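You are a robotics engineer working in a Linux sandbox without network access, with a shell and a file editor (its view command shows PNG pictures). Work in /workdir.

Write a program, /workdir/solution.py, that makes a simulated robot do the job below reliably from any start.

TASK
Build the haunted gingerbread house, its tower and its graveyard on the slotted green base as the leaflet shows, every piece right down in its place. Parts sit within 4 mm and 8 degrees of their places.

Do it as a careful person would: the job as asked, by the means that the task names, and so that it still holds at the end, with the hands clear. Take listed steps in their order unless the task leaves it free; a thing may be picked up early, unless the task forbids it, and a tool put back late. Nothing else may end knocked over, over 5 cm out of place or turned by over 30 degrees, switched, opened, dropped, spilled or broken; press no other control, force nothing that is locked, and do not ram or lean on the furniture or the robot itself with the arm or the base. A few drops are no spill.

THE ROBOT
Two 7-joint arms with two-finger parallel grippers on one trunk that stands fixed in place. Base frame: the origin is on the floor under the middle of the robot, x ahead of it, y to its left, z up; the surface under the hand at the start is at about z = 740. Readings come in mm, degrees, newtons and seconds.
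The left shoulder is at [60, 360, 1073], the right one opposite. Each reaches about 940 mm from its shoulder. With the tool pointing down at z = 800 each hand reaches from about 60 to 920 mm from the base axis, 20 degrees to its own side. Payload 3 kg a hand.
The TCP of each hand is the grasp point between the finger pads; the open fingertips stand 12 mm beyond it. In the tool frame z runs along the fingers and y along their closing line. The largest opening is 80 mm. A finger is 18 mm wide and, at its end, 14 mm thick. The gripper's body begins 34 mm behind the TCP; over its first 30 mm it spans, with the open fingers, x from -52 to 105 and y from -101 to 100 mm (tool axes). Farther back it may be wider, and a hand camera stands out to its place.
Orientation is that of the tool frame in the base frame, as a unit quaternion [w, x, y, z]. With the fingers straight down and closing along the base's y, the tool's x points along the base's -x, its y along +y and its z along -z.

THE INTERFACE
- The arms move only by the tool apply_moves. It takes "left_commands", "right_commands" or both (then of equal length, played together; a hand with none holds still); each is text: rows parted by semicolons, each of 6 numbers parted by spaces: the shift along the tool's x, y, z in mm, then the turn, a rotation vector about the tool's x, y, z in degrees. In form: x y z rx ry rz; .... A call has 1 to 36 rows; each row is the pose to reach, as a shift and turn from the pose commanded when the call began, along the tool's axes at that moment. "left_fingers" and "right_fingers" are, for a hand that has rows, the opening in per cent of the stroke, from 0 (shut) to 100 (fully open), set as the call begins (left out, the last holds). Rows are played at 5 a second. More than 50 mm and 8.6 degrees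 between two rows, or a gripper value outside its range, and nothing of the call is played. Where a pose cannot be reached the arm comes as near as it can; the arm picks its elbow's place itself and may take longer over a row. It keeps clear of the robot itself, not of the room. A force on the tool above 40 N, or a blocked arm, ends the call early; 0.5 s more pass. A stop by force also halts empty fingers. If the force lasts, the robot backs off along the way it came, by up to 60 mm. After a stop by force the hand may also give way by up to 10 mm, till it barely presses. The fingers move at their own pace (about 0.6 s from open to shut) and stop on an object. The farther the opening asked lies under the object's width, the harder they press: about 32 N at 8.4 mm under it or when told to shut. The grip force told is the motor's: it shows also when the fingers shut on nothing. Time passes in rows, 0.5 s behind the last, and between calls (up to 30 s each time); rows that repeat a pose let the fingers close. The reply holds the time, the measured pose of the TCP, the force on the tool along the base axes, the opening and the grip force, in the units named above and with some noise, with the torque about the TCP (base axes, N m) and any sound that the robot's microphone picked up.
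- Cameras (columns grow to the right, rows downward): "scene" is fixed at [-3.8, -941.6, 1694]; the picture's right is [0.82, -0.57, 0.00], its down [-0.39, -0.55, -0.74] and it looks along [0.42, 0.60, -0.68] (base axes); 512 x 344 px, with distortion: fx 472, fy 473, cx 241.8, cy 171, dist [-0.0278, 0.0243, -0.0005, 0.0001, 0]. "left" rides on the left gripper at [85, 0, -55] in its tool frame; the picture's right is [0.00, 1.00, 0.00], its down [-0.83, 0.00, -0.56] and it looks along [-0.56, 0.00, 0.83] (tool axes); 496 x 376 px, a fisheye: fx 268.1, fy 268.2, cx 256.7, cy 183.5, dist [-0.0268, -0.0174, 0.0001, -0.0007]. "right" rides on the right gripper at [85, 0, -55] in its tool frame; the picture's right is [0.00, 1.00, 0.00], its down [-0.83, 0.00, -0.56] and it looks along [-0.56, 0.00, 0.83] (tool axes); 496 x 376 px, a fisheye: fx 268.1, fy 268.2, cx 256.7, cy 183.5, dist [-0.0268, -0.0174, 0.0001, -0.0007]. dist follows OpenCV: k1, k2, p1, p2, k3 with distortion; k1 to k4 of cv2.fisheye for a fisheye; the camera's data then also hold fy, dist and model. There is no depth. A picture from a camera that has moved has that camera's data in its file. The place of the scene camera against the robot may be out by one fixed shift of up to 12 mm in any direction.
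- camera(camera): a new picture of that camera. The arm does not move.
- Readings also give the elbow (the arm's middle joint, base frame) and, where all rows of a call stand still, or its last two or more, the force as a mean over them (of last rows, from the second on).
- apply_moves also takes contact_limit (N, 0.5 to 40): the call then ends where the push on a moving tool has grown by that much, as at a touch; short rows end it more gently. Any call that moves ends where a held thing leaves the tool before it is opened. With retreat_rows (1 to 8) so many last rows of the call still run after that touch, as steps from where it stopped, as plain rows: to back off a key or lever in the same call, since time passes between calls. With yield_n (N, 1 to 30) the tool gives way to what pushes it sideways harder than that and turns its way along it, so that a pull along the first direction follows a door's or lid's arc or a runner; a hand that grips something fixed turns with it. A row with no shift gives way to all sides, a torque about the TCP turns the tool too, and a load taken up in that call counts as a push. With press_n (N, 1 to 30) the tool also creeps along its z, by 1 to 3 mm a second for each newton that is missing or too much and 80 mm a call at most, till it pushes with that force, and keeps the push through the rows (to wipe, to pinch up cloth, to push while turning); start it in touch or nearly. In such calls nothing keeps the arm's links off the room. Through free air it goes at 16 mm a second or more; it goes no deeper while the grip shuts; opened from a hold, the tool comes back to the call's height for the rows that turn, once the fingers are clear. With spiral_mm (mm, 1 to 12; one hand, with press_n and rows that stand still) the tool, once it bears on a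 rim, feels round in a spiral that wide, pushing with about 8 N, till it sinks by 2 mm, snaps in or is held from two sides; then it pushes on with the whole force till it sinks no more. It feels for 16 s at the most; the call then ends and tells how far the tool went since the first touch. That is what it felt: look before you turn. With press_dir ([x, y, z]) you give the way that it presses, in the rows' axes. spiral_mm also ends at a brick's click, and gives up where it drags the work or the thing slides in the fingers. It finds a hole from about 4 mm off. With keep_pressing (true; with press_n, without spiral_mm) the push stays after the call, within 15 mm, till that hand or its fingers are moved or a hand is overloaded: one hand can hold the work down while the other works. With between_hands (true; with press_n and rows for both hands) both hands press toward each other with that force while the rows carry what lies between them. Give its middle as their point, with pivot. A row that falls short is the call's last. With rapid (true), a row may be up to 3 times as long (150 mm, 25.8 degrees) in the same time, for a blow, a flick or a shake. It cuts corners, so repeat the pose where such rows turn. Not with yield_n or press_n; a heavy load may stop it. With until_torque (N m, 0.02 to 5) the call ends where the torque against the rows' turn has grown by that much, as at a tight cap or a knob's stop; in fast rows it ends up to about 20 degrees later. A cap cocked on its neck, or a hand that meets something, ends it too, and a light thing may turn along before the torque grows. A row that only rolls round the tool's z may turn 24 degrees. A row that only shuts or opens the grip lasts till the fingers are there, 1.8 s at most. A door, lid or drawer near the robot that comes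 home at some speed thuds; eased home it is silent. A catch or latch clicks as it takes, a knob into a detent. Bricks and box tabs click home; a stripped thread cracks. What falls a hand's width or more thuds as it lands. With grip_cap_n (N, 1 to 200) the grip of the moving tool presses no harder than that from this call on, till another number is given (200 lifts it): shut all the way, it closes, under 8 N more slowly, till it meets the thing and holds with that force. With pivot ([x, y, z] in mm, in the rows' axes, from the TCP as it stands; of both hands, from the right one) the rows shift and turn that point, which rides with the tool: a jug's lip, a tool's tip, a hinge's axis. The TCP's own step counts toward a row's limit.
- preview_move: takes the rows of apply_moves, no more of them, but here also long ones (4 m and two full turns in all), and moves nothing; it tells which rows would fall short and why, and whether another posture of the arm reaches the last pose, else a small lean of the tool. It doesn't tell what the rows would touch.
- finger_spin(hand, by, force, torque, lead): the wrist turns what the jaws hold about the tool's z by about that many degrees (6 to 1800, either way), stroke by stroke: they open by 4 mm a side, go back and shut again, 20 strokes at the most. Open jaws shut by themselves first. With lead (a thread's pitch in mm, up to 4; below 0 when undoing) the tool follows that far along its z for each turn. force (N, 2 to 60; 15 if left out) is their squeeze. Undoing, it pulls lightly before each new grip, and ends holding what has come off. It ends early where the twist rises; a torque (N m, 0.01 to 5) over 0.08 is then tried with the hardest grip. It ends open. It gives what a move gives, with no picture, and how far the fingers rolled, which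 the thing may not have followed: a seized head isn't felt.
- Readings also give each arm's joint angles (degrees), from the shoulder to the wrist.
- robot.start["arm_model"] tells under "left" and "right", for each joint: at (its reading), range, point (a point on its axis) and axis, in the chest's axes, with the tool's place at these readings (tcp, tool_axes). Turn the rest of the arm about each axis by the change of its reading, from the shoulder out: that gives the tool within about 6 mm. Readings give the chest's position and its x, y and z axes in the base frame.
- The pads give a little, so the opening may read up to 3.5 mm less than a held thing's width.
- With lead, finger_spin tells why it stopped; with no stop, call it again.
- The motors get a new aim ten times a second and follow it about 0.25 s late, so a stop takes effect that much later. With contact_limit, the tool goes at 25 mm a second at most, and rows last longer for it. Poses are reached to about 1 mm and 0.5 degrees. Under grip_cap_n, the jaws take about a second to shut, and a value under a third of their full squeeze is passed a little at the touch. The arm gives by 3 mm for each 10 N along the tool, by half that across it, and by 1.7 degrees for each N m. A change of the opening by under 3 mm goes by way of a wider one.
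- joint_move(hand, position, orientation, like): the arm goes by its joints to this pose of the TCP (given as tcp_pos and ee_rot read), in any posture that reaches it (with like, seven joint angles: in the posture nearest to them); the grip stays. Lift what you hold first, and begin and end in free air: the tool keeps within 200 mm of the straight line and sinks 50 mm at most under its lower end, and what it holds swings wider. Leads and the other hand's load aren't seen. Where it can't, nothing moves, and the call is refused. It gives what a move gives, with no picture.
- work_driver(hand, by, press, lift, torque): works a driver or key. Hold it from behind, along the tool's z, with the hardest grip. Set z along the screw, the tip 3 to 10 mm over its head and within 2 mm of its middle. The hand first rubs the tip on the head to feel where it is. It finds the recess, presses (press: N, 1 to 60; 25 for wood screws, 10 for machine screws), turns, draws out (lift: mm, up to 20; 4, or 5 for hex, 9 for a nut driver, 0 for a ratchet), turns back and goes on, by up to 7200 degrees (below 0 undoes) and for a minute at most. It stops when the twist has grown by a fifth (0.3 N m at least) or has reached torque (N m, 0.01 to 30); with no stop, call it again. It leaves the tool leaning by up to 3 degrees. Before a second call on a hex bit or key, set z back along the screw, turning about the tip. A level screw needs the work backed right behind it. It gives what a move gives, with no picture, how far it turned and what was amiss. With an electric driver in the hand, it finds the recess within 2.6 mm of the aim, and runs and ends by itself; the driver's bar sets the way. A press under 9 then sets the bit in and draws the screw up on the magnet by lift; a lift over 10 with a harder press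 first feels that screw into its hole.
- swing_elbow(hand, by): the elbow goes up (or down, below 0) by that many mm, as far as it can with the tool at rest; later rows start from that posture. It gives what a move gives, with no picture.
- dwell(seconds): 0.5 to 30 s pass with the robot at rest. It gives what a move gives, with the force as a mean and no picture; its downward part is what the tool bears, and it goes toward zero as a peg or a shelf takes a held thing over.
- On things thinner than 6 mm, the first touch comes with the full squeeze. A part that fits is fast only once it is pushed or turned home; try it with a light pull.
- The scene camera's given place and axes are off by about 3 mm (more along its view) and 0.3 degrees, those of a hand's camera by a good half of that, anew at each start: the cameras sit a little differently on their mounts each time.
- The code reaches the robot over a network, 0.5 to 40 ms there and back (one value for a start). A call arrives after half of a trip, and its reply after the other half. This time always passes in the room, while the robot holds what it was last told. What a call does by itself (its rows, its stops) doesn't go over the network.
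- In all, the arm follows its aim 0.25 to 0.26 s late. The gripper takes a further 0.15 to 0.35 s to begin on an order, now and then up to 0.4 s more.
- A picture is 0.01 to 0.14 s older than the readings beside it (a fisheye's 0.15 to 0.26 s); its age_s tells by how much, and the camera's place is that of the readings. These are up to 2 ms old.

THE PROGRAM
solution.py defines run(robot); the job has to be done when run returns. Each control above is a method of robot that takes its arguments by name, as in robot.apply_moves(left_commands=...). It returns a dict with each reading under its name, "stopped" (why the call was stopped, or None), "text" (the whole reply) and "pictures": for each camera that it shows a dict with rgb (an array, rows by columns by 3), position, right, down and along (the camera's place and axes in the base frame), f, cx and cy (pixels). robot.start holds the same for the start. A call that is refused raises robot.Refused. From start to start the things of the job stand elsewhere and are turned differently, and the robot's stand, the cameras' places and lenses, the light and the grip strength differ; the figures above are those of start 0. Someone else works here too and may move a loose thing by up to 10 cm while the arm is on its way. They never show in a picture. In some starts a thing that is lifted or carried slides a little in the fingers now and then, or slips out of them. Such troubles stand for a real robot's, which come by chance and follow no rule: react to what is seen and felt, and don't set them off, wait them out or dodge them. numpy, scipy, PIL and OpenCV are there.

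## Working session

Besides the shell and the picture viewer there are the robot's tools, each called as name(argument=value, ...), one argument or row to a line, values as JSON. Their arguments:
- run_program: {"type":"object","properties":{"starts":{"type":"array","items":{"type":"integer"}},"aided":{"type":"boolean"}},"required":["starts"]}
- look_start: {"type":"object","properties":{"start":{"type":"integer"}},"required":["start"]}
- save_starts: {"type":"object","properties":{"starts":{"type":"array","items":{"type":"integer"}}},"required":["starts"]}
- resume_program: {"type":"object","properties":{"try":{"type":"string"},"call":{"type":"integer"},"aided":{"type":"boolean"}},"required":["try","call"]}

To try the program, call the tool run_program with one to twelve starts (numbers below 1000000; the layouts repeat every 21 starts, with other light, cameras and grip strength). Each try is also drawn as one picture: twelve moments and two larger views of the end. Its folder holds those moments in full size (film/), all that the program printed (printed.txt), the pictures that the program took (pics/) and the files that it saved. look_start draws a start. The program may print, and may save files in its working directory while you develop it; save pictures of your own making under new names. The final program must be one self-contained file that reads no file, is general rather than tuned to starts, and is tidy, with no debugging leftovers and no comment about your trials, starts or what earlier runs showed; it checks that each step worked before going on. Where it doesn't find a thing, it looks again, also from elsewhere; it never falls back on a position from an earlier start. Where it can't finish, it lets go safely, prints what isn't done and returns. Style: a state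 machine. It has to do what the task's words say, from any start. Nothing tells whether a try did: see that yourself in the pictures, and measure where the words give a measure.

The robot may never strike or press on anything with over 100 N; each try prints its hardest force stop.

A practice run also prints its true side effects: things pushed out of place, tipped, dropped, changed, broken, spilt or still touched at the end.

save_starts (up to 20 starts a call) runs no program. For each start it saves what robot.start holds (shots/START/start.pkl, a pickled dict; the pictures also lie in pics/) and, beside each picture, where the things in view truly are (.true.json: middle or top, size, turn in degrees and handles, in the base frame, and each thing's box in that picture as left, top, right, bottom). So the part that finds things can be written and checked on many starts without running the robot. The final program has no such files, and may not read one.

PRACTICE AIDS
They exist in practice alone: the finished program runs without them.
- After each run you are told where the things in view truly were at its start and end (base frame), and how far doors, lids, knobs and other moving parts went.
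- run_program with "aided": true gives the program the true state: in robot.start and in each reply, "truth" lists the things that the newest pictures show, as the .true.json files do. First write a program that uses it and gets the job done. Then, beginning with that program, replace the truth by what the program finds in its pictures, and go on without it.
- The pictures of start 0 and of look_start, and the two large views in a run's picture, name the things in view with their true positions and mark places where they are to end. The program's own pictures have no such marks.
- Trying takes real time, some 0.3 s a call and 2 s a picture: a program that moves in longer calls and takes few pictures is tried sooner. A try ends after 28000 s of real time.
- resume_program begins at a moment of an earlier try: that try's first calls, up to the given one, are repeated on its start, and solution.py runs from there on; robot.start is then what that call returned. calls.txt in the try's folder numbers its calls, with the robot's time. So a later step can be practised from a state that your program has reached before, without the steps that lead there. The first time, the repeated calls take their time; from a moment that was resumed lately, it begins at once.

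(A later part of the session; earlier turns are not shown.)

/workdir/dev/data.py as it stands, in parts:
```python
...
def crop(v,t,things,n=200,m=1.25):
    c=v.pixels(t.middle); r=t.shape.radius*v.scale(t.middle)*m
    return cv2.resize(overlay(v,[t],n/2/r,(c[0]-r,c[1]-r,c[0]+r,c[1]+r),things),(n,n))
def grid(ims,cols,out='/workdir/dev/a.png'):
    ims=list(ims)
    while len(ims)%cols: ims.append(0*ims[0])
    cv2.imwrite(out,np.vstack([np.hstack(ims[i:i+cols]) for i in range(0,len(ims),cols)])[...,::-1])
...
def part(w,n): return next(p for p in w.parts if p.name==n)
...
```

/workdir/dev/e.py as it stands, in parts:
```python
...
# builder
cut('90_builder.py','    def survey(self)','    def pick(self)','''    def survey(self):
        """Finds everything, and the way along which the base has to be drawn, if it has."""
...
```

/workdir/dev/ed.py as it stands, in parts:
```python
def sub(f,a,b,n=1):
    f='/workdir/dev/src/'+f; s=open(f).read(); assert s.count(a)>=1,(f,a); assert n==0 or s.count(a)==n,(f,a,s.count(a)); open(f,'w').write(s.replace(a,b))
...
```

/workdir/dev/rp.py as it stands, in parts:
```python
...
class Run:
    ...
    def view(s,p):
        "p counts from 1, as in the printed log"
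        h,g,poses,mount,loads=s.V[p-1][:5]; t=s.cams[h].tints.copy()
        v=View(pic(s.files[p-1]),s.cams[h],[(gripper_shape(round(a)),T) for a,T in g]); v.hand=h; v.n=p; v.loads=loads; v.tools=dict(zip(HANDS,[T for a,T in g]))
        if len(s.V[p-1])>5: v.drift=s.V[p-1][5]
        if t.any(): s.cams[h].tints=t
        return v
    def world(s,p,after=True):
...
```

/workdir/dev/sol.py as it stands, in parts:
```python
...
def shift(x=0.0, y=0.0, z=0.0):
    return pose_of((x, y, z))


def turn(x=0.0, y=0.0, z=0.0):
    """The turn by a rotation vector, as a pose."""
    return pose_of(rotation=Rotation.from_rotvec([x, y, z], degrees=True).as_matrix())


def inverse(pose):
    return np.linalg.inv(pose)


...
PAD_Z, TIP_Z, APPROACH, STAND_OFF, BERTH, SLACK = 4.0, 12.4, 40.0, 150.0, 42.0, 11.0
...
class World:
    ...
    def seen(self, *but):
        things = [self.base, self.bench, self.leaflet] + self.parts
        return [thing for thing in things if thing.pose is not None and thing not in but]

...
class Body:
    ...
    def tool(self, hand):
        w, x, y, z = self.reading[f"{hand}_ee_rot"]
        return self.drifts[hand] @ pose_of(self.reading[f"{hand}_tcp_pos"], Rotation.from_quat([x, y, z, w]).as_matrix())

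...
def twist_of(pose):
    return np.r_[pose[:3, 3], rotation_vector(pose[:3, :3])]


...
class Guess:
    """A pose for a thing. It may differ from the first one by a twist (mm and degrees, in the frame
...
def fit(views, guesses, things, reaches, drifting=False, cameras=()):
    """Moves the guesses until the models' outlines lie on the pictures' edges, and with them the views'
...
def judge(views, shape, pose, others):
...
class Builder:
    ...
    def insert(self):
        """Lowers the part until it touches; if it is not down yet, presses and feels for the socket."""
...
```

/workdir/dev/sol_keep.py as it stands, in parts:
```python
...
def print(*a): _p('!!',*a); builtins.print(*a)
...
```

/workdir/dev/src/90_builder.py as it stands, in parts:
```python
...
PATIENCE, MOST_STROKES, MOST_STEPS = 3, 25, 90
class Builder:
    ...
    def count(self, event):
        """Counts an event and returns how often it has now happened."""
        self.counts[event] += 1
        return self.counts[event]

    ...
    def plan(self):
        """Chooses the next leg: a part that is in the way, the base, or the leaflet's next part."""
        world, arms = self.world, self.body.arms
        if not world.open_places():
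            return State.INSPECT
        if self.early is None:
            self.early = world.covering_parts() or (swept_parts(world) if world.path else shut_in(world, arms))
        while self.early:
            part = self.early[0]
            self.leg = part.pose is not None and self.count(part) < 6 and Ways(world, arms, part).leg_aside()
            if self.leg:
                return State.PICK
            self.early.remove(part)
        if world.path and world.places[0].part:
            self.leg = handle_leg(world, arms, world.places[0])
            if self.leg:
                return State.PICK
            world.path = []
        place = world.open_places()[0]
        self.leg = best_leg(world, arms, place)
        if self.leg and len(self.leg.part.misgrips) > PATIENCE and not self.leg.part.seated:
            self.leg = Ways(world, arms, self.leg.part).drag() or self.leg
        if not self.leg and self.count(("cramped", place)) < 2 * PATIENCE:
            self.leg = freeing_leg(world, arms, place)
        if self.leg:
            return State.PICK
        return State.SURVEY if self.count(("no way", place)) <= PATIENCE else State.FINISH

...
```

resume_program(
  try="030_start229",
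  call=493,
)

```text
start 229: the program ran to its end; ended at 1109 s after 96 calls; force stops 0; side effects: none; picture: runs/031_start229/film.png
truly, at the start (base frame, mm): slotted garden base middle [710.0, -34.0, 760.0], turned -16.0 degrees; door gable middle [740.0, 173.0, 813.0], turned -90.0 degrees; window gable middle [830.0, 173.0, 813.0], turned -90.0 degrees; side wall middle [685.0, 173.0, 789.0], turned -90.0 degrees; side wall middle [740.0, 278.0, 789.0], turned -90.0 degrees; biscuit tree middle [830.0, 278.0, 805.0], turned -90.0 degrees; fence middle [630.0, 173.0, 775.0], turned -90.0 degrees; fence middle [685.0, 278.0, 775.0], turned -90.0 degrees; gravestone middle [618.0, -237.0, 778.0], turned -90.0 degrees; gravestone middle [618.0, -295.0, 778.0], turned -90.0 degrees; gravestone middle [618.0, -353.0, 778.0], turned -90.0 degrees; chocolate roof middle [858.0, -321.0, 788.0], turned 28.0 degrees; chimney middle [846.0, -189.0, 769.0], turned 33.0 degrees; wide tower drum middle [772.0, -477.0, 760.0], turned 176.0 degrees; slim tower drum middle [541.0, -297.0, 765.0], turned 142.0 degrees; spire middle [692.0, -468.0, 769.0], turned -106.0 degrees
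truly, at the end (base frame, mm): slotted garden base middle [700.0, -42.0, 760.0], turned -90.0 degrees; door gable middle [696.0, -17.0, 817.0], turned -90.0 degrees; window gable middle [765.0, -17.0, 817.0], turned -90.0 degrees; side wall middle [731.0, 24.0, 793.0], turned 0.0 degrees; biscuit tree middle [830.0, 278.0, 805.0], turned -90.0 degrees; fence middle [630.0, 173.0, 775.0], turned -90.0 degrees; fence middle [685.0, 278.0, 775.0], turned -90.0 degrees; gravestone middle [618.0, -237.0, 778.0], turned -90.0 degrees; gravestone middle [618.0, -295.0, 778.0], turned -90.0 degrees; gravestone middle [618.0, -353.0, 778.0], turned -90.0 degrees; chocolate roof middle [731.0, -17.0, 859.0], turned 90.0 degrees; chimney middle [731.0, -16.0, 903.0], turned -1.0 degrees; wide tower drum middle [743.0, -114.0, 790.0], turned 89.0 degrees; slim tower drum middle [744.0, -114.0, 836.0], turned -90.0 degrees; spire middle [743.0, -114.0, 880.0], turned 21.0 degrees; meringue ghost middle [670.0, -237.0, 780.0], turned -90.0 degrees
not done: step 7, pumpkin
not done: step 7, ghost
not done: step 7, tree
not done: step 8, gravestone
not done: step 8, gravestone
not done: step 8, gravestone
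not done: step 9, fence
not done: step 9, fence
sim 1109 s, real 1496 s, cpu 50 s, mem 259 MB
```

```bash
cd /workdir/dev; cut -c1-170 ../runs/031_start229/dbg.txt | grep -v follow_ground | head -60
```

```text
[920s c493 p0 cpu14.7] plan chimney right cost 1.4 w0 lean 0 -> bench chimney step 0
    confirm chimney p1 True [-0.9, 0.2, -0.6, 0.8, 0.4, -1.7] e0.93 n243 w1.00 
[939s c497 p1 cpu0.3] pick
      stop: stopped in row 9 (right hand): the force on the tool changed by as muc F [-1.1, -1.1, 0.9]  []
[946s c501 p1 cpu0.0] drag
    search chimney p3 True ([801.0, -231.4, 760.9], 84, False) e0.75 n257 w0.78 
    search chimney p4 True ([801.3, -231.6, 760.9], 84, False) e0.80 n476 w0.89 
[969s c512 p4 cpu7.8] find
[969s c512 p4 cpu11.5] plan chimney right cost 1.4 w0 lean 0 -> bench chimney step 0
    confirm chimney p5 True [0.5, -0.1, 0.6, 0.1, 0.8, 0.0] e0.93 n273 w0.99 
[987s c516 p5 cpu0.3] pick
      stop: stopped in row 8 (right hand): the force on the tool changed by as muc F [0.4, 0.1, -0.1]  []
[994s c520 p5 cpu0.0] drag
    search chimney p7 True ([807.5, -234.0, 760.9], 85, False) e0.80 n254 w0.82 
    search chimney p8 True ([807.6, -234.3, 760.9], 84, False) e0.85 n475 w0.94 
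[1019s c531 p8 cpu8.1] find
[1019s c531 p8 cpu0.6] plan chimney right cost 9.4 w22 lean 14 -> bench chimney step 0
    confirm chimney p9 True [-0.8, -0.0, 0.4, -0.1, 0.9, 0.1] e0.99 n240 w1.07 
      stop: stopped in row 6 (right hand): the force on the tool changed by as muc F [-0.4, -0.1, 0.1]  []
[1035s c542 p9 cpu0.6] pick
[1036s c543 p9 cpu0.0] lift
    measure_load chimney p11 True [-0.1, 0.0, -0.7, -0.4, -0.4, 0.3] e0.93 n285  
[1052s c549 p11 cpu1.1] carry
      stop: stopped in row 9 (right hand): the force on the tool changed by as muc F [-0.4, -0.5, 0.4]  []
    release [-0.3, 0.3, 1.1, -0.2, -0.2, -0.1] F [-0.4, -0.5, 0.4] gap 21.5 lean 70
[1061s c557 p11 cpu0.0] insert
    measure_seat chimney p13 True [0.8, -1.0, -0.8, 0.2, 0.2, 0.2] e0.80 n339 w1.02 
[1062s c560 p13 cpu0.3] check
[1062s c560 p13 cpu0.7] plan chimney right cost 0.0 w22 lean 0 -> roof chimney step 6
    confirm chimney p14 True [-0.7, 0.2, -0.1, -0.1, -0.0, 0.5] e0.87 n217 w0.98 
[1083s c570 p14 cpu0.7] pick
[1085s c571 p14 cpu0.0] lift
    confirm roof p16 True [0.4, 0.1, 0.3, -0.0, -0.2, 0.0] e0.78 n870 w1.04 
    measure_load chimney p16 True [1.1, 1.6, 0.8, 0.6, -0.8, 0.6] e0.88 n353  
[1098s c578 p16 cpu1.1] carry
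      stop: stopped in row 9 (right hand): the force on the tool changed by as muc F [0.6, -0.9, 1.2]  []
    release [1.0, 0.6, 1.1, -0.1, -0.4, -0.0] F [0.6, -0.9, 1.2] gap 21.2 lean 1
[1108s c586 p16 cpu0.0] insert
    measure_seat chimney p18 True [-1.8, 0.2, -0.7, -0.3, 0.2, -0.6] e0.83 n311 w1.07 
[1109s c589 p18 cpu0.4] check
!! not done: step 7, pumpkin
!! not done: step 7, ghost
!! not done: step 7, tree
!! not done: step 8, gravestone
!! not done: step 8, gravestone
!! not done: step 8, gravestone
!! not done: step 9, fence
!! not done: step 9, fence
final [('side wall', [731.0, 24.0, 792.0]), ('side wall', [731.0, -57.0, 792.0]), ('window gable', [766.0, -17.0, 816.0]), ('door gable', [696.0, -17.0, 816.0]), ('roof',
!! sim 1109 s, real 1496 s, cpu 50 s, mem 259 MB
```

```bash
cd /workdir/runs; for d in 026_* 030_*; do awk -v d=$d '/\] plan/{h=$0; sub(/.*plan /,"",h)} /measure_load .*(gable|side wall)/{m=$0; sub(/ *measure_load /,"",m); gsub(/ /,"",m); s=""} /stop:.*(press|spiral)/{s=s "P"} /measure_seat .*gable/{} /\] insert/{ if(m ~ /gable/) print substr(d,10), substr(h,index(h,"gable")+6,26), m, s; m=""}' $d/dbg.txt; done | sed 's/True//; s/gable//; s/cost //' | cut -c1-110; cd ../dev; export OMP_NUM_THREADS=1; python rp.py 030_start212 31,32,33,34 window_gable
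```

```text
151 left 1.1 w7 lean 30 - windowp52[0.8,0.4,0.3,-0.4,-0.7,0.3]e0.59n1281 
151 left 0.0 w7 lean 0 -> doorp57[0.2,0.9,0.4,-0.2,-0.3,0.0]e0.67n1415 
155 left 0.0 w7 lean 0 -> windowp34[0.2,0.8,0.2,-0.2,0.1,-0.1]e0.63n1334 PP
155 left 0.0 w7 lean 0 -> doorp39[0.0,0.5,0.1,-0.2,0.1,0.0]e0.62n1398 
159 left 0.0 w7 lean 0 -> windowp32[-0.0,-1.0,0.8,0.0,-0.1,0.0]e0.74n1314 
159 left 0.0 w7 lean 0 -> doorp37[-0.4,-1.0,0.1,-0.1,-0.1,0.1]e0.72n1364 
160 left 0.0 w7 lean 0 -> windowp34[-0.2,-0.8,0.1,-0.1,0.0,0.1]e0.66n1577 
160 left 0.0 w7 lean 0 -> doorp39[2.0,1.1,0.6,0.0,-0.3,-0.1]e0.71n1155 
163 left 0.0 w7 lean 0 -> windowp60[0.2,0.6,-0.2,-0.3,0.1,0.1]e0.68n1374 
163 left 0.0 w7 lean 0 -> doorp65[-0.4,0.8,-0.0,-0.1,0.0,0.1]e0.66n1340 
166 left 0.3 w7 lean 10 - windowp48[0.4,0.3,-0.1,-0.3,-0.2,0.0]e0.64n1443 
166 left 0.0 w7 lean 0 -> doorp53[0.2,0.2,-0.3,-0.4,-0.1,-0.1]e0.72n1410 
167 left 1.0 w7 lean 30 - windowp32[0.3,-0.7,-0.1,0.1,-0.2,-0.0]e0.54n1122 
167 left 0.0 w7 lean 0 -> doorp37[-0.4,0.8,-0.1,-0.3,0.0,-0.1]e0.71n1361 
210 left 0.0 w7 lean 0 -> windowp32[0.1,0.8,0.0,-0.4,-0.1,-0.1]e0.71n1402 
210 left 0.0 w7 lean 0 -> doorp37[-0.4,1.6,0.1,-0.0,0.2,0.2]e0.67n1377 
211 left 9.4 w70 lean 8 - windowp40[-0.9,-0.6,-0.6,-0.1,1.0,-0.1]e0.64n1401 
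211 left 0.0 w7 lean 0 -> doorp45[0.1,-0.6,0.3,0.0,-0.4,0.2]e0.66n1355 
212 left 0.0 w7 lean 0 -> windowp32[-2.8,-1.5,-0.5,-0.7,1.8,-0.6]e0.71n1666 PP
212 left 0.0 w7 lean 0 -> windowp34[7.8,0.2,1.8,0.1,-5.3,-0.3]e0.69n1502 
212 left 0.0 w7 lean 0 -> doorp39[0.2,-0.8,0.4,-0.2,-0.2,-0.1]e0.70n1642 
215 left 0.0 w7 lean 0 -> windowp33[-0.5,1.9,-0.3,-0.1,0.1,0.1]e0.74n1401 
215 left 0.0 w7 lean 1 -> doorp38[0.5,1.3,0.5,-0.2,-0.5,-0.1]e0.68n1324 
216 left 0.0 w7 lean 0 -> windowp36[-3.0,-0.6,-0.4,-0.1,1.7,0.1]e0.69n1416 PP
216 left 0.0 w7 lean 0 -> windowp38[10.2,-0.5,2.0,-0.2,-6.8,-0.1]e0.70n1307 
216 left 0.0 w7 lean 0 -> doorp43[-2.6,-0.9,-0.4,-0.2,1.4,0.1]e0.71n1341 PP
216 left 0.0 w7 lean 0 -> doorp45[8.5,-0.1,1.6,-0.1,-5.3,-0.1]e0.72n1385 
217 left 0.0 w7 lean 0 -> windowp33[-0.4,-0.3,-0.0,0.1,0.2,0.2]e0.71n1421 
217 left 0.0 w7 lean 0 -> doorp38[0.2,-0.5,-0.1,-0.1,-0.4,-0.0]e0.72n1452 
219 left 1.0 w7 lean 30 - windowp41[0.8,-0.1,0.3,0.1,-0.4,0.0]e0.58n1123 
219 left 0.0 w7 lean 0 -> doorp46[0.1,0.4,0.3,-0.4,0.1,-0.1]e0.69n1384 
226 left 0.0 w7 lean 0 -> windowp90[-0.0,-0.9,-0.2,-0.0,-0.2,0.2]e0.73n1386 
226 left 0.0 w7 lean 0 -> doorp95[0.1,-0.4,0.6,0.1,-0.2,0.2]e0.71n1334 
229 left 0.3 w7 lean 10 - windowp67[-0.2,0.3,0.4,-0.2,0.1,0.0]e0.57n1482 
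229 left 0.0 w7 lean 0 -> doorp72[-0.1,0.0,-0.1,-0.3,-0.1,-0.1]e0.75n1427 
```

View /workdir/dev/a.png

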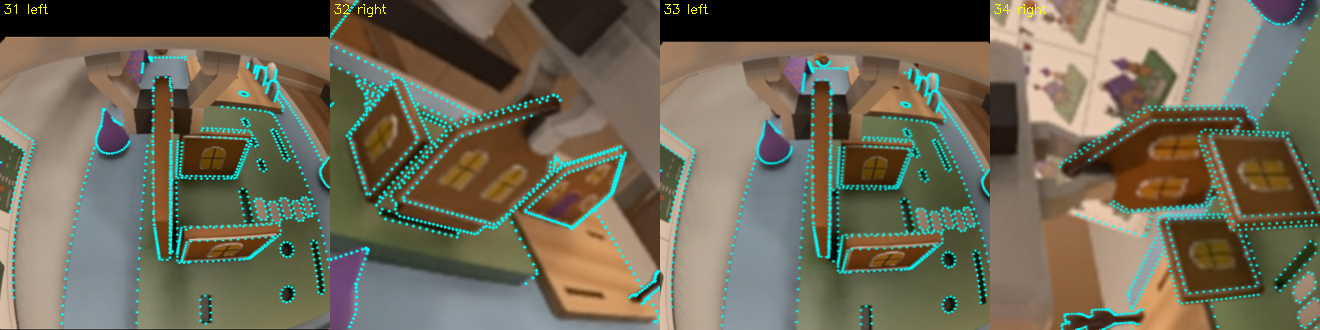

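```bash
cd /workdir/dev; export OMP_NUM_THREADS=1; cat > /tmp/s4.py <<'EOF'
import sys; sys.path.insert(0,'/workdir/dev')
from rp import *
np.set_printoptions(precision=1,suppress=True,linewidth=170)
ims=[]
for f,p in (('030_start212',32),('030_start216',36),('030_start216',43),('030_start217',33),('026_start160',39)):
    R=Run(f); w=R.world(p,False); V=[R.view(p-1),R.view(p)]; h=V[0].hand; i,it=V[0].loads[h]; part=w.parts[i]; tool=V[0].tools[h]
    w2=R.world(p); w.base.pose=w2.base.pose
    others=w.seen(part); first=tool@it; frame=tool@shift(z=PAD_Z)
    print(f,p,'nominal',[round(judge([v],part.shape,first,others).edges,2) for v in V])
    for vs,name in ((V,'both'),(V[:1],'own'),(V[1:],'watch')):
        g=Guess(part,first,frame,(1.2,0.6,1.2,.25,3.2,.25)); fit(vs,[g],others,np.linspace(2,1.5,4))
        print('  ',name,twist_of(inverse(first)@g.pose),[round(judge([v],part.shape,g.pose,others).edges,2) for v in V],[round(judge([v],part.shape,g.pose,others).seen) for v in V])
    for sw in (-2,-1,1,2):
        g=Guess(part,frame@turn(y=sw)@inverse(frame)@first,frame,(1.2,0.6,1.2,.25,3.2,.25)); fit(V,[g],others,np.linspace(2,1.5,4))
        print('   from',sw,twist_of(inverse(first)@g.pose),[round(judge([v],part.shape,g.pose,others).edges,2) for v in V])
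    if len(ims)<3: part.pose=first; ims.append(crop(V[1],part,w.seen(),430,1.0))
grid(ims,3)
EOF
python /tmp/s4.py
```

```text
030_start212 32 nominal [np.float64(0.65), np.float64(0.51)]
   both [-0.4 -1.4 -0.7 -0.6  0.5 -0.5] [np.float64(0.79), np.float64(0.53)] [1115, 490]
   own [-0.  -1.6  0.1 -0.7  0.1 -0.7] [np.float64(0.81), np.float64(0.45)] [1157, 491]
   watch [ 0.4 -0.1  0.2  0.  -0.2  0. ] [np.float64(0.72), np.float64(0.52)] [982, 488]
   from -2 [-0.1 -1.5 -0.8 -0.6  0.2 -0.6] [np.float64(0.8), np.float64(0.52)]
   from -1 [-0.2 -1.5 -0.7 -0.6  0.4 -0.5] [np.float64(0.8), np.float64(0.52)]
   from 1 [-0.6 -1.5 -0.7 -0.6  0.5 -0.5] [np.float64(0.8), np.float64(0.53)]
   from 2 [-1.5 -1.5 -0.4 -0.7  1.3 -0.5] [np.float64(0.78), np.float64(0.52)]
030_start216 36 nominal [np.float64(0.6), np.float64(0.48)]
   both [-0.3 -0.6 -0.2 -0.1  0.1  0. ] [np.float64(0.82), np.float64(0.5)] [895, 487]
   own [-0.2 -0.7 -0.2 -0.1  0.1 -0. ] [np.float64(0.82), np.float64(0.49)] [900, 487]
   watch [ 0.1 -0.3  0.  -0.  -0.   0.1] [np.float64(0.76), np.float64(0.49)] [900, 488]
   from -2 [-0.2 -0.6 -0.2 -0.1  0.   0.1] [np.float64(0.82), np.float64(0.49)]
   from -1 [-0.3 -0.6 -0.2 -0.1  0.1  0.1] [np.float64(0.82), np.float64(0.49)]
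   from 1 [-0.2 -0.6 -0.2 -0.1  0.1  0.1] [np.float64(0.82), np.float64(0.5)]
   from 2 [-0.3 -0.6 -0.2 -0.1  0.1  0.1] [np.float64(0.82), np.float64(0.49)]
030_start216 43 nominal [np.float64(0.48), np.float64(0.4)]
   both [-1.6 -0.9 -0.4 -0.2  0.9  0.1] [np.float64(0.81), np.float64(0.44)] [899, 413]
   own [-0.  -0.8 -0.4 -0.2  0.2  0. ] [np.float64(0.82), np.float64(0.28)] [891, 412]
   watch [-0.6  0.  -0.2  0.   0.2 -0. ] [np.float64(0.47), np.float64(0.45)] [902, 410]
   from -2 [-1.6 -0.8 -0.4 -0.2  0.8  0.1] [np.float64(0.81), np.float64(0.44)]
   from -1 [-1.6 -0.9 -0.4 -0.2  0.8  0.1] [np.float64(0.81), np.float64(0.44)]
   from 1 [-1.7 -0.9 -0.4 -0.2  0.9  0.1] [np.float64(0.81), np.float64(0.44)]
   from 2 [-1.9 -0.9 -0.4 -0.2  1.2  0. ] [np.float64(0.81), np.float64(0.44)]
030_start217 33 nominal [np.float64(0.63), np.float64(0.54)]
   both [-0.3 -0.4  0.   0.   0.2  0.2] [np.float64(0.78), np.float64(0.55)] [940, 484]
   own [-0.2 -0.6 -0.1 -0.1  0.6 -0. ] [np.float64(0.77), np.float64(0.51)] [947, 488]
   watch [-0.3 -0.   0.3  0.1  0.3  0.1] [np.float64(0.71), np.float64(0.55)] [949, 488]
   from -2 [-0.3 -0.4  0.   0.1  0.2  0.2] [np.float64(0.78), np.float64(0.55)]
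   from -1 [-0.3 -0.4  0.   0.   0.2  0.2] [np.float64(0.78), np.float64(0.55)]
   from 1 [-0.3 -0.4  0.   0.   0.3  0.2] [np.float64(0.78), np.float64(0.55)]
   from 2 [-0.3 -0.4  0.   0.   0.3  0.2] [np.float64(0.78), np.float64(0.55)]
026_start160 39 nominal [np.float64(0.25), np.float64(0.18)]
   both [ 2.   1.1  0.5  0.  -0.2 -0.1] [np.float64(0.73), np.float64(0.62)] [925, 231]
   own [ 2.5  1.1 -0.7  0.  -1.1 -0.2] [np.float64(0.71), np.float64(0.44)] [882, 225]
   watch [ 2.   0.2  1.  -0.  -0.2  0. ] [np.float64(0.29), np.float64(0.6)] [915, 229]
   from -2 [ 2.   1.1  0.5  0.  -0.3 -0.1] [np.float64(0.72), np.float64(0.61)]
   from -1 [ 2.   1.1  0.5  0.  -0.3 -0.1] [np.float64(0.73), np.float64(0.61)]
   from 1 [ 1.9  1.1  0.5  0.  -0.1 -0.1] [np.float64(0.73), np.float64(0.62)]
   from 2 [ 1.9  1.1  0.6  0.  -0.1 -0.1] [np.float64(0.73), np.float64(0.62)]
```

View /workdir/dev/a.png

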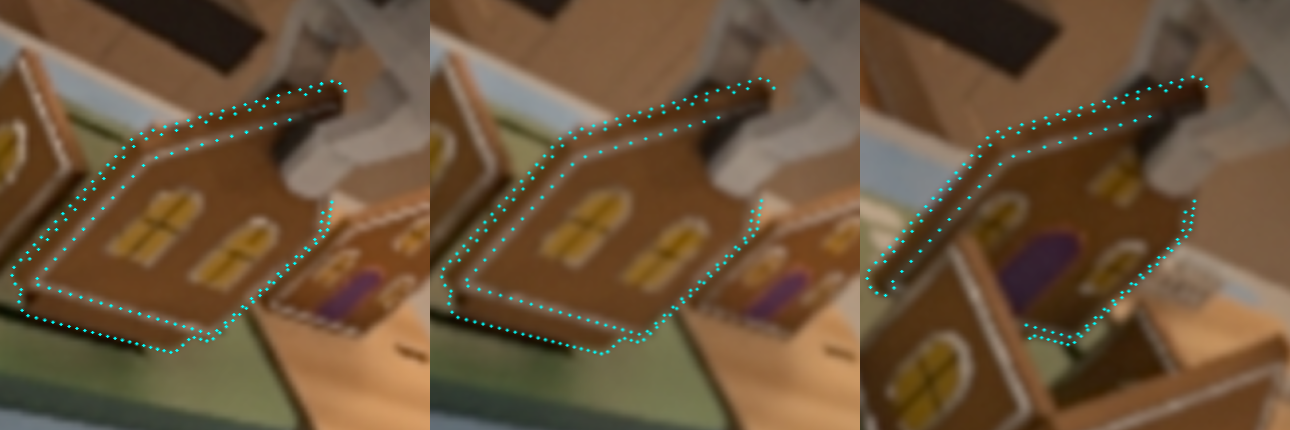

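```bash
cd /workdir/dev; python - <<'EOF'
import sys; sys.path.insert(0,'/workdir/dev')
from ed import *
sub('90_builder.py','self.count(("cramped", place)) < 2 * PATIENCE','self.count(("cramped", place)) < 3 * PATIENCE')
EOF
python build.py hooks; cp -r src src_032
```

```text
(no output)
```

run_program(
  starts=[241,242,245,246,248,249,234,240,250],
)

```text
start 241: the program ran to its end; ended at 1054 s after 598 calls; force stops 0; side effects: none; picture: runs/032_start241/film.png
truly, at the start (base frame, mm): slotted garden base middle [580.0, 58.0, 760.0], turned -90.0 degrees; door gable middle [590.0, 273.0, 813.0], turned -90.0 degrees; window gable middle [680.0, 273.0, 813.0], turned -90.0 degrees; side wall middle [535.0, 273.0, 789.0], turned -90.0 degrees; side wall middle [590.0, 378.0, 789.0], turned -90.0 degrees; biscuit tree middle [680.0, 378.0, 805.0], turned -90.0 degrees; fence middle [480.0, 273.0, 775.0], turned -90.0 degrees; fence middle [535.0, 378.0, 775.0], turned -90.0 degrees; gravestone middle [468.0, -137.0, 778.0], turned -90.0 degrees; gravestone middle [468.0, -195.0, 778.0], turned -90.0 degrees; gravestone middle [468.0, -253.0, 778.0], turned -90.0 degrees; chocolate roof middle [678.0, -204.0, 788.0], turned -90.0 degrees; chimney middle [461.0, -361.0, 757.0], turned -168.0 degrees; wide tower drum middle [696.0, -317.0, 783.0], turned -166.0 degrees; slim tower drum middle [545.0, -365.0, 765.0], turned -157.0 degrees; spire middle [621.0, -355.0, 769.0], turned -25.0 degrees
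truly, at the end (base frame, mm): slotted garden base middle [580.0, 58.0, 760.0], turned -90.0 degrees; door gable middle [575.0, 83.0, 817.0], turned -90.0 degrees; side wall middle [610.0, 42.0, 793.0], turned 0.0 degrees; biscuit tree middle [620.0, 168.0, 809.0], turned 90.0 degrees; fence middle [504.0, 149.0, 779.0], turned -90.0 degrees; fence middle [504.0, -12.0, 779.0], turned -90.0 degrees; gravestone middle [545.0, -50.0, 782.0], turned -90.0 degrees; gravestone middle [544.0, -12.0, 782.0], turned -92.0 degrees; gravestone middle [544.0, 27.0, 782.0], turned 90.0 degrees; chocolate roof middle [609.0, 83.0, 858.0], turned 90.0 degrees; chimney middle [609.0, 83.0, 903.0], turned -90.0 degrees; wide tower drum middle [622.0, -14.0, 790.0], turned -1.0 degrees; slim tower drum middle [621.0, -14.0, 836.0], turned -1.0 degrees; spire middle [621.0, -14.0, 880.0], turned 107.0 degrees; meringue ghost middle [546.0, 166.0, 784.0], turned -88.0 degrees; sugar pumpkin middle [540.0, 125.0, 778.0], turned -28.0 degrees
sim 1054 s, real 1885 s, cpu 147 s, mem 380 MB

start 242: the program ran to its end; ended at 1165 s after 669 calls; force stops 0; side effects: none; picture: runs/032_start242/film.png
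truly, at the start (base frame, mm): slotted garden base middle [580.0, 58.0, 760.0], turned -90.0 degrees; door gable middle [590.0, 273.0, 813.0], turned -90.0 degrees; window gable middle [680.0, 273.0, 813.0], turned -90.0 degrees; side wall middle [535.0, 273.0, 789.0], turned -90.0 degrees; side wall middle [590.0, 378.0, 789.0], turned -90.0 degrees; biscuit tree middle [680.0, 378.0, 805.0], turned -90.0 degrees; fence middle [480.0, 273.0, 775.0], turned -90.0 degrees; fence middle [535.0, 378.0, 775.0], turned -90.0 degrees; gravestone middle [468.0, -137.0, 778.0], turned -90.0 degrees; gravestone middle [468.0, -195.0, 778.0], turned -90.0 degrees; gravestone middle [468.0, -253.0, 778.0], turned -90.0 degrees; chocolate roof middle [678.0, -204.0, 788.0], turned -90.0 degrees; chimney middle [391.0, -181.0, 757.0], turned -1.0 degrees; wide tower drum middle [428.0, -26.0, 783.0], turned 10.0 degrees; slim tower drum middle [430.0, 82.0, 777.0], turned -13.0 degrees; spire middle [661.0, -314.0, 781.0], turned 120.0 degrees
truly, at the end (base frame, mm): slotted garden base middle [580.0, 58.0, 760.0], turned -90.0 degrees; door gable middle [575.0, 84.0, 817.0], turned -90.0 degrees; window gable middle [645.0, 84.0, 817.0], turned -90.0 degrees; side wall middle [610.0, 42.0, 793.0], turned 0.0 degrees; side wall middle [610.0, 125.0, 793.0], turned 180.0 degrees; biscuit tree middle [620.0, 168.0, 809.0], turned -90.0 degrees; fence middle [504.0, 148.0, 779.0], turned 90.0 degrees; fence middle [504.0, -12.0, 779.0], turned -90.0 degrees; gravestone middle [544.0, -50.0, 782.0], turned -90.0 degrees; gravestone middle [544.0, -11.0, 782.0], turned -90.0 degrees; gravestone middle [544.0, 26.0, 782.0], turned 90.0 degrees; chocolate roof middle [611.0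, 84.0, 858.0], turned -90.0 degrees; chimney middle [611.0, 84.0, 903.0], turned 0.0 degrees; wide tower drum middle [622.0, -13.0, 790.0], turned -90.0 degrees; slim tower drum middle [622.0, -12.0, 836.0], turned -89.0 degrees; spire middle [621.0, -12.0, 880.0], turned 152.0 degrees
sim 1166 s, real 2056 s, cpu 168 s, mem 381 MB

start 245: the program ran to its end; ended at 1111 s after 670 calls; force stops 0; side effects: none; picture: runs/032_start245/film.png
truly, at the start (base frame, mm): slotted garden base middle [630.0, 58.0, 760.0], turned -90.0 degrees; door gable middle [640.0, 273.0, 813.0], turned -90.0 degrees; window gable middle [730.0, 273.0, 813.0], turned -90.0 degrees; side wall middle [585.0, 273.0, 789.0], turned -90.0 degrees; side wall middle [640.0, 378.0, 789.0], turned -90.0 degrees; biscuit tree middle [730.0, 378.0, 805.0], turned -90.0 degrees; fence middle [530.0, 273.0, 775.0], turned -90.0 degrees; fence middle [585.0, 378.0, 775.0], turned -90.0 degrees; gravestone middle [518.0, -137.0, 778.0], turned -90.0 degrees; gravestone middle [518.0, -195.0, 778.0], turned -90.0 degrees; gravestone middle [518.0, -253.0, 778.0], turned -90.0 degrees; chocolate roof middle [764.0, -178.0, 788.0], turned -95.0 degrees; chimney middle [737.0, -286.0, 769.0], turned 147.0 degrees; wide tower drum middle [481.0, 31.0, 783.0], turned -2.0 degrees; slim tower drum middle [604.0, -367.0, 765.0], turned 76.0 degrees; spire middle [515.0, -395.0, 754.0], turned -120.0 degrees
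truly, at the end (base frame, mm): slotted garden base middle [630.0, 58.0, 760.0], turned -90.0 degrees; door gable middle [625.0, 83.0, 817.0], turned -90.0 degrees; window gable middle [695.0, 83.0, 817.0], turned -90.0 degrees; side wall middle [660.0, 42.0, 793.0], turned 0.0 degrees; side wall middle [660.0, 125.0, 793.0], turned -180.0 degrees; biscuit tree middle [670.0, 168.0, 809.0], turned 90.0 degrees; fence middle [554.0, 148.0, 779.0], turned -90.0 degrees; fence middle [554.0, -11.0, 779.0], turned -90.0 degrees; gravestone middle [595.0, -12.0, 782.0], turned 90.0 degrees; gravestone middle [594.0, -50.0, 782.0], turned 90.0 degrees; gravestone middle [594.0, 26.0, 782.0], turned 90.0 degrees; chocolate roof middle [661.0, 83.0, 858.0], turned -90.0 degrees; chimney middle [660.0, 82.0, 903.0], turned 90.0 degrees; wide tower drum middle [672.0, -13.0, 790.0], turned -90.0 degrees; slim tower drum middle [672.0, -13.0, 836.0], turned -90.0 degrees; spire middle [672.0, -13.0, 880.0], turned -47.0 degrees
sim 1111 s, real 1993 s, cpu 160 s, mem 372 MB

start 246: the program ran to its end; ended at 1134 s after 626 calls; force stops 0; side effects: none; picture: runs/032_start246/film.png
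truly, at the start (base frame, mm): slotted garden base middle [680.0, -92.0, 760.0], turned -90.0 degrees; door gable middle [690.0, 123.0, 813.0], turned -90.0 degrees; window gable middle [780.0, 123.0, 813.0], turned -90.0 degrees; side wall middle [635.0, 123.0, 789.0], turned -90.0 degrees; side wall middle [690.0, 228.0, 789.0], turned -90.0 degrees; biscuit tree middle [780.0, 228.0, 805.0], turned -90.0 degrees; fence middle [580.0, 123.0, 775.0], turned -90.0 degrees; fence middle [635.0, 228.0, 775.0], turned -90.0 degrees; gravestone middle [568.0, -287.0, 778.0], turned -90.0 degrees; gravestone middle [568.0, -345.0, 778.0], turned -90.0 degrees; gravestone middle [568.0, -403.0, 778.0], turned -90.0 degrees; chocolate roof middle [688.0, -528.0, 782.0], turned -179.0 degrees; chimney middle [801.0, -459.0, 769.0], turned 38.0 degrees; wide tower drum middle [778.0, -293.0, 783.0], turned 57.0 degrees; slim tower drum middle [897.0, -391.0, 756.0], turned -92.0 degrees; spire middle [537.0, -476.0, 781.0], turned 77.0 degrees
truly, at the end (base frame, mm): slotted garden base middle [680.0, -92.0, 760.0], turned -90.0 degrees; door gable middle [675.0, -67.0, 817.0], turned -90.0 degrees; window gable middle [745.0, -67.0, 817.0], turned -90.0 degrees; side wall middle [711.0, -109.0, 793.0], turned 180.0 degrees; side wall middle [711.0, -25.0, 793.0], turned 0.0 degrees; biscuit tree middle [720.0, 18.0, 809.0], turned -90.0 degrees; fence middle [605.0, -162.0, 779.0], turned -90.0 degrees; fence middle [604.0, -2.0, 779.0], turned 90.0 degrees; gravestone middle [644.0, -124.0, 782.0], turned -90.0 degrees; gravestone middle [644.0, -200.0, 782.0], turned 90.0 degrees; gravestone middle [644.0, -162.0, 782.0], turned -90.0 degrees; chocolate roof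 middle [710.0, -67.0, 858.0], turned 90.0 degrees; chimney middle [709.0, -67.0, 903.0], turned 90.0 degrees; wide tower drum middle [723.0, -164.0, 790.0], turned -180.0 degrees; slim tower drum middle [723.0, -164.0, 836.0], turned 90.0 degrees; spire middle [723.0, -164.0, 880.0], turned 52.0 degrees
sim 1134 s, real 1990 s, cpu 171 s, mem 375 MB

start 248: the program ran to its end; ended at 1057 s after 603 calls; force stops 0; side effects: none; picture: runs/032_start248/film.png
truly, at the start (base frame, mm): slotted garden base middle [630.0, 58.0, 760.0], turned -90.0 degrees; door gable middle [640.0, 273.0, 813.0], turned -90.0 degrees; window gable middle [730.0, 273.0, 813.0], turned -90.0 degrees; side wall middle [585.0, 273.0, 789.0], turned -90.0 degrees; side wall middle [640.0, 378.0, 789.0], turned -90.0 degrees; biscuit tree middle [730.0, 378.0, 805.0], turned -90.0 degrees; fence middle [530.0, 273.0, 775.0], turned -90.0 degrees; fence middle [585.0, 378.0, 775.0], turned -90.0 degrees; gravestone middle [518.0, -137.0, 778.0], turned -90.0 degrees; gravestone middle [518.0, -195.0, 778.0], turned -90.0 degrees; gravestone middle [518.0, -253.0, 778.0], turned -90.0 degrees; chocolate roof middle [781.0, -236.0, 783.0], turned 172.0 degrees; chimney middle [494.0, -39.0, 769.0], turned 119.0 degrees; wide tower drum middle [601.0, -360.0, 771.0], turned 141.0 degrees; slim tower drum middle [690.0, -352.0, 765.0], turned 80.0 degrees; spire middle [496.0, -374.0, 754.0], turned -13.0 degrees
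truly, at the end (base frame, mm): slotted garden base middle [630.0, 58.0, 760.0], turned -90.0 degrees; door gable middle [624.0, 83.0, 817.0], turned -90.0 degrees; window gable middle [695.0, 83.0, 817.0], turned -90.0 degrees; side wall middle [660.0, 42.0, 793.0], turned 0.0 degrees; side wall middle [660.0, 125.0, 793.0], turned -180.0 degrees; biscuit tree middle [670.0, 169.0, 809.0], turned 90.0 degrees; fence middle [554.0, 149.0, 779.0], turned -90.0 degrees; fence middle [554.0, -12.0, 779.0], turned -90.0 degrees; gravestone middle [594.0, -50.0, 782.0], turned -90.0 degrees; gravestone middle [594.0, -11.0, 782.0], turned -90.0 degrees; gravestone middle [594.0, 27.0, 782.0], turned 90.0 degrees; chocolate roof middle [661.0, 83.0, 858.0], turned 90.0 degrees; chimney middle [661.0, 83.0, 903.0], turned -180.0 degrees; wide tower drum middle [671.0, -13.0, 790.0], turned -180.0 degrees; slim tower drum middle [672.0, -13.0, 836.0], turned 92.0 degrees; spire middle [672.0, -12.0, 880.0], turned -116.0 degrees
sim 1057 s, real 1900 s, cpu 143 s, mem 369 MB

start 249: the program ran to its end; ended at 1212 s after 653 calls; force stops 0; side effects: none; picture: runs/032_start249/film.png
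truly, at the start (base frame, mm): slotted garden base middle [721.0, -103.0, 760.0], turned -91.0 degrees; door gable middle [690.0, 123.0, 813.0], turned -90.0 degrees; window gable middle [780.0, 123.0, 813.0], turned -90.0 degrees; side wall middle [635.0, 123.0, 789.0], turned -90.0 degrees; side wall middle [690.0, 228.0, 789.0], turned -90.0 degrees; biscuit tree middle [780.0, 228.0, 805.0], turned -90.0 degrees; fence middle [580.0, 123.0, 775.0], turned -90.0 degrees; fence middle [635.0, 228.0, 775.0], turned -90.0 degrees; gravestone middle [568.0, -287.0, 778.0], turned -90.0 degrees; gravestone middle [568.0, -345.0, 778.0], turned -90.0 degrees; gravestone middle [568.0, -403.0, 778.0], turned -90.0 degrees; chocolate roof middle [796.0, -371.0, 788.0], turned -74.0 degrees; chimney middle [717.0, -539.0, 750.0], turned 169.0 degrees; wide tower drum middle [522.0, -413.0, 783.0], turned 80.0 degrees; slim tower drum middle [621.0, -548.0, 756.0], turned -178.0 degrees; spire middle [539.0, -560.0, 754.0], turned 4.0 degrees
truly, at the end (base frame, mm): slotted garden base middle [721.0, -103.0, 760.0], turned -91.0 degrees; door gable middle [717.0, -78.0, 817.0], turned -91.0 degrees; window gable middle [786.0, -80.0, 817.0], turned -91.0 degrees; side wall middle [751.0, -120.0, 793.0], turned 179.0 degrees; side wall middle [753.0, -37.0, 793.0], turned -1.0 degrees; biscuit tree middle [764.0, 7.0, 809.0], turned -92.0 degrees; fence middle [647.0, -10.0, 779.0], turned 89.0 degrees; fence middle [643.0, -171.0, 779.0], turned 89.0 degrees; gravestone middle [684.0, -134.0, 782.0], turned -91.0 degrees; gravestone middle [683.0, -210.0, 782.0], turned 89.0 degrees; gravestone middle [684.0, -172.0, 782.0], turned -91.0 degrees; chocolate roof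 middle [753.0, -79.0, 858.0], turned -91.0 degrees; chimney middle [753.0, -79.0, 903.0], turned 88.0 degrees; wide tower drum middle [762.0, -176.0, 790.0], turned -2.0 degrees; slim tower drum middle [762.0, -175.0, 836.0], turned -1.0 degrees; spire middle [762.0, -175.0, 880.0], turned 169.0 degrees
lift: the roof has left the fingers
sim 1212 s, real 2058 s, cpu 161 s, mem 371 MB

start 234: the program ran to its end; ended at 1936 s after 1017 calls; force stops 0; side effects: none; picture: runs/032_start234/film.png
truly, at the start (base frame, mm): slotted garden base middle [800.0, -47.0, 760.0], turned 3.0 degrees; door gable middle [790.0, 123.0, 813.0], turned -90.0 degrees; window gable middle [880.0, 123.0, 813.0], turned -90.0 degrees; side wall middle [735.0, 123.0, 789.0], turned -90.0 degrees; side wall middle [790.0, 228.0, 789.0], turned -90.0 degrees; biscuit tree middle [880.0, 228.0, 805.0], turned -90.0 degrees; fence middle [680.0, 123.0, 775.0], turned -90.0 degrees; fence middle [735.0, 228.0, 775.0], turned -90.0 degrees; gravestone middle [668.0, -287.0, 778.0], turned -90.0 degrees; gravestone middle [668.0, -345.0, 778.0], turned -90.0 degrees; gravestone middle [668.0, -403.0, 778.0], turned -90.0 degrees; chocolate roof middle [816.0, -518.0, 783.0], turned 97.0 degrees; chimney middle [769.0, -210.0, 769.0], turned -126.0 degrees; wide tower drum middle [940.0, -236.0, 783.0], turned 133.0 degrees; slim tower drum middle [715.0, -522.0, 756.0], turned -180.0 degrees; spire middle [854.0, -247.0, 781.0], turned 153.0 degrees
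truly, at the end (base frame, mm): slotted garden base middle [698.0, -92.0, 760.0], turned -89.0 degrees; door gable middle [693.0, -67.0, 817.0], turned -89.0 degrees; window gable middle [763.0, -66.0, 817.0], turned -89.0 degrees; side wall middle [729.0, -107.0, 793.0], turned 1.0 degrees; biscuit tree middle [736.0, 18.0, 809.0], turned 91.0 degrees; fence middle [624.0, -164.0, 779.0], turned -89.0 degrees; fence middle [621.0, -3.0, 779.0], turned 90.0 degrees; gravestone middle [664.0, -162.0, 782.0], turned 91.0 degrees; gravestone middle [663.0, -125.0, 782.0], turned 91.0 degrees; gravestone middle [664.0, -200.0, 782.0], turned -90.0 degrees; chocolate roof middle [729.0, -66.0, 858.0], turned 91.0 degrees; chimney middle [729.0, -67.0, 903.0], turned -90.0 degrees; wide tower drum middle [742.0, -163.0, 790.0], turned -87.0 degrees; slim tower drum middle [743.0, -163.0, 836.0], turned -84.0 degrees; spire middle [743.0, -163.0, 880.0], turned -48.0 degrees; meringue ghost middle [663.0, 16.0, 784.0], turned -92.0 degrees
pick: the fingers met something at the ghost
pick: the fingers met something at the ghost
pick: the fingers met something at the ghost
sim 1936 s, real 3232 s, cpu 371 s, mem 445 MB

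start 240: the program ran to its end; ended at 1138 s after 661 calls; force stops 0; side effects: none; picture: runs/032_start240/film.png
truly, at the start (base frame, mm): slotted garden base middle [730.0, -42.0, 760.0], turned -90.0 degrees; door gable middle [740.0, 173.0, 813.0], turned -90.0 degrees; window gable middle [830.0, 173.0, 813.0], turned -90.0 degrees; side wall middle [685.0, 173.0, 789.0], turned -90.0 degrees; side wall middle [740.0, 278.0, 789.0], turned -90.0 degrees; biscuit tree middle [830.0, 278.0, 805.0], turned -90.0 degrees; fence middle [630.0, 173.0, 775.0], turned -90.0 degrees; fence middle [685.0, 278.0, 775.0], turned -90.0 degrees; gravestone middle [618.0, -237.0, 778.0], turned -90.0 degrees; gravestone middle [618.0, -295.0, 778.0], turned -90.0 degrees; gravestone middle [618.0, -353.0, 778.0], turned -90.0 degrees; chocolate roof middle [847.0, -301.0, 788.0], turned -96.0 degrees; chimney middle [735.0, -468.0, 757.0], turned 44.0 degrees; wide tower drum middle [863.0, 50.0, 783.0], turned 33.0 degrees; slim tower drum middle [601.0, -95.0, 777.0], turned -79.0 degrees; spire middle [571.0, -269.0, 781.0], turned -78.0 degrees
truly, at the end (base frame, mm): slotted garden base middle [730.0, -42.0, 760.0], turned -90.0 degrees; door gable middle [725.0, -18.0, 817.0], turned -90.0 degrees; window gable middle [795.0, -17.0, 817.0], turned -90.0 degrees; side wall middle [760.0, -59.0, 793.0], turned 0.0 degrees; side wall middle [760.0, 24.0, 793.0], turned 0.0 degrees; biscuit tree middle [770.0, 68.0, 809.0], turned -90.0 degrees; fence middle [654.0, -113.0, 779.0], turned 90.0 degrees; fence middle [654.0, 48.0, 779.0], turned 90.0 degrees; gravestone middle [694.0, -75.0, 782.0], turned -90.0 degrees; gravestone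 middle [694.0, -150.0, 782.0], turned 90.0 degrees; gravestone middle [694.0, -112.0, 782.0], turned -90.0 degrees; chocolate roof middle [760.0, -17.0, 858.0], turned -90.0 degrees; chimney middle [759.0, -17.0, 903.0], turned 180.0 degrees; wide tower drum middle [771.0, -114.0, 790.0], turned 0.0 degrees; slim tower drum middle [772.0, -113.0, 836.0], turned 178.0 degrees; spire middle [772.0, -113.0, 880.0], turned 119.0 degrees
sim 1138 s, real 2009 s, cpu 148 s, mem 357 MB

start 250: the program ran to its end; ended at 1198 s after 574 calls; force stops 0; side effects: hh tower on the floor; picture: runs/032_start250/film.png
truly, at the start (base frame, mm): slotted garden base middle [710.0, -34.0, 760.0], turned -16.0 degrees; door gable middle [740.0, 173.0, 813.0], turned -90.0 degrees; window gable middle [830.0, 173.0, 813.0], turned -90.0 degrees; side wall middle [685.0, 173.0, 789.0], turned -90.0 degrees; side wall middle [740.0, 278.0, 789.0], turned -90.0 degrees; biscuit tree middle [830.0, 278.0, 805.0], turned -90.0 degrees; fence middle [630.0, 173.0, 775.0], turned -90.0 degrees; fence middle [685.0, 278.0, 775.0], turned -90.0 degrees; gravestone middle [618.0, -237.0, 778.0], turned -90.0 degrees; gravestone middle [618.0, -295.0, 778.0], turned -90.0 degrees; gravestone middle [618.0, -353.0, 778.0], turned -90.0 degrees; chocolate roof middle [858.0, -321.0, 788.0], turned 28.0 degrees; chimney middle [846.0, -189.0, 769.0], turned 33.0 degrees; wide tower drum middle [771.0, -477.0, 760.0], turned 176.0 degrees; slim tower drum middle [541.0, -297.0, 765.0], turned 142.0 degrees; spire middle [692.0, -468.0, 769.0], turned -106.0 degrees
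truly, at the end (base frame, mm): slotted garden base middle [699.0, -42.0, 760.0], turned -90.0 degrees; door gable middle [695.0, -18.0, 817.0], turned -90.0 degrees; window gable middle [764.0, -17.0, 817.0], turned -90.0 degrees; side wall middle [729.0, -59.0, 793.0], turned -180.0 degrees; side wall middle [729.0, 24.0, 793.0], turned 0.0 degrees; biscuit tree middle [830.0, 278.0, 805.0], turned -90.0 degrees; fence middle [630.0, 173.0, 775.0], turned -90.0 degrees; fence middle [685.0, 278.0, 775.0], turned -90.0 degrees; gravestone middle [618.0, -237.0, 778.0], turned -90.0 degrees; gravestone middle [618.0, -295.0, 778.0], turned -90.0 degrees; gravestone middle [618.0, -353.0, 778.0], turned -90.0 degrees; chocolate roof middle [729.0, -18.0, 858.0], turned 90.0 degrees; chimney middle [846.0, -189.0, 769.0], turned 33.0 degrees; wide tower drum middle [778.0, -538.0, 20.0], turned -177.0 degrees; slim tower drum middle [541.0, -297.0, 765.0], turned 142.0 degrees; spire middle [692.0, -468.0, 769.0], turned -106.0 degrees
carry: the right arm was stopped on its way: stopped in row 2 (right hand): the held thing left the tool; the commanded pose is now the measured one
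not done: step 5, wide drum
not done: step 5, slim drum
not done: step 6, spire
not done: step 6, chimney
not done: step 7, pumpkin
not done: step 7, ghost
not done: step 7, tree
not done: step 8, gravestone
not done: step 8, gravestone
not done: step 8, gravestone
not done: step 9, fence
not done: step 9, fence
sim 1198 s, real 2348 s, cpu 589 s, mem 443 MB
```

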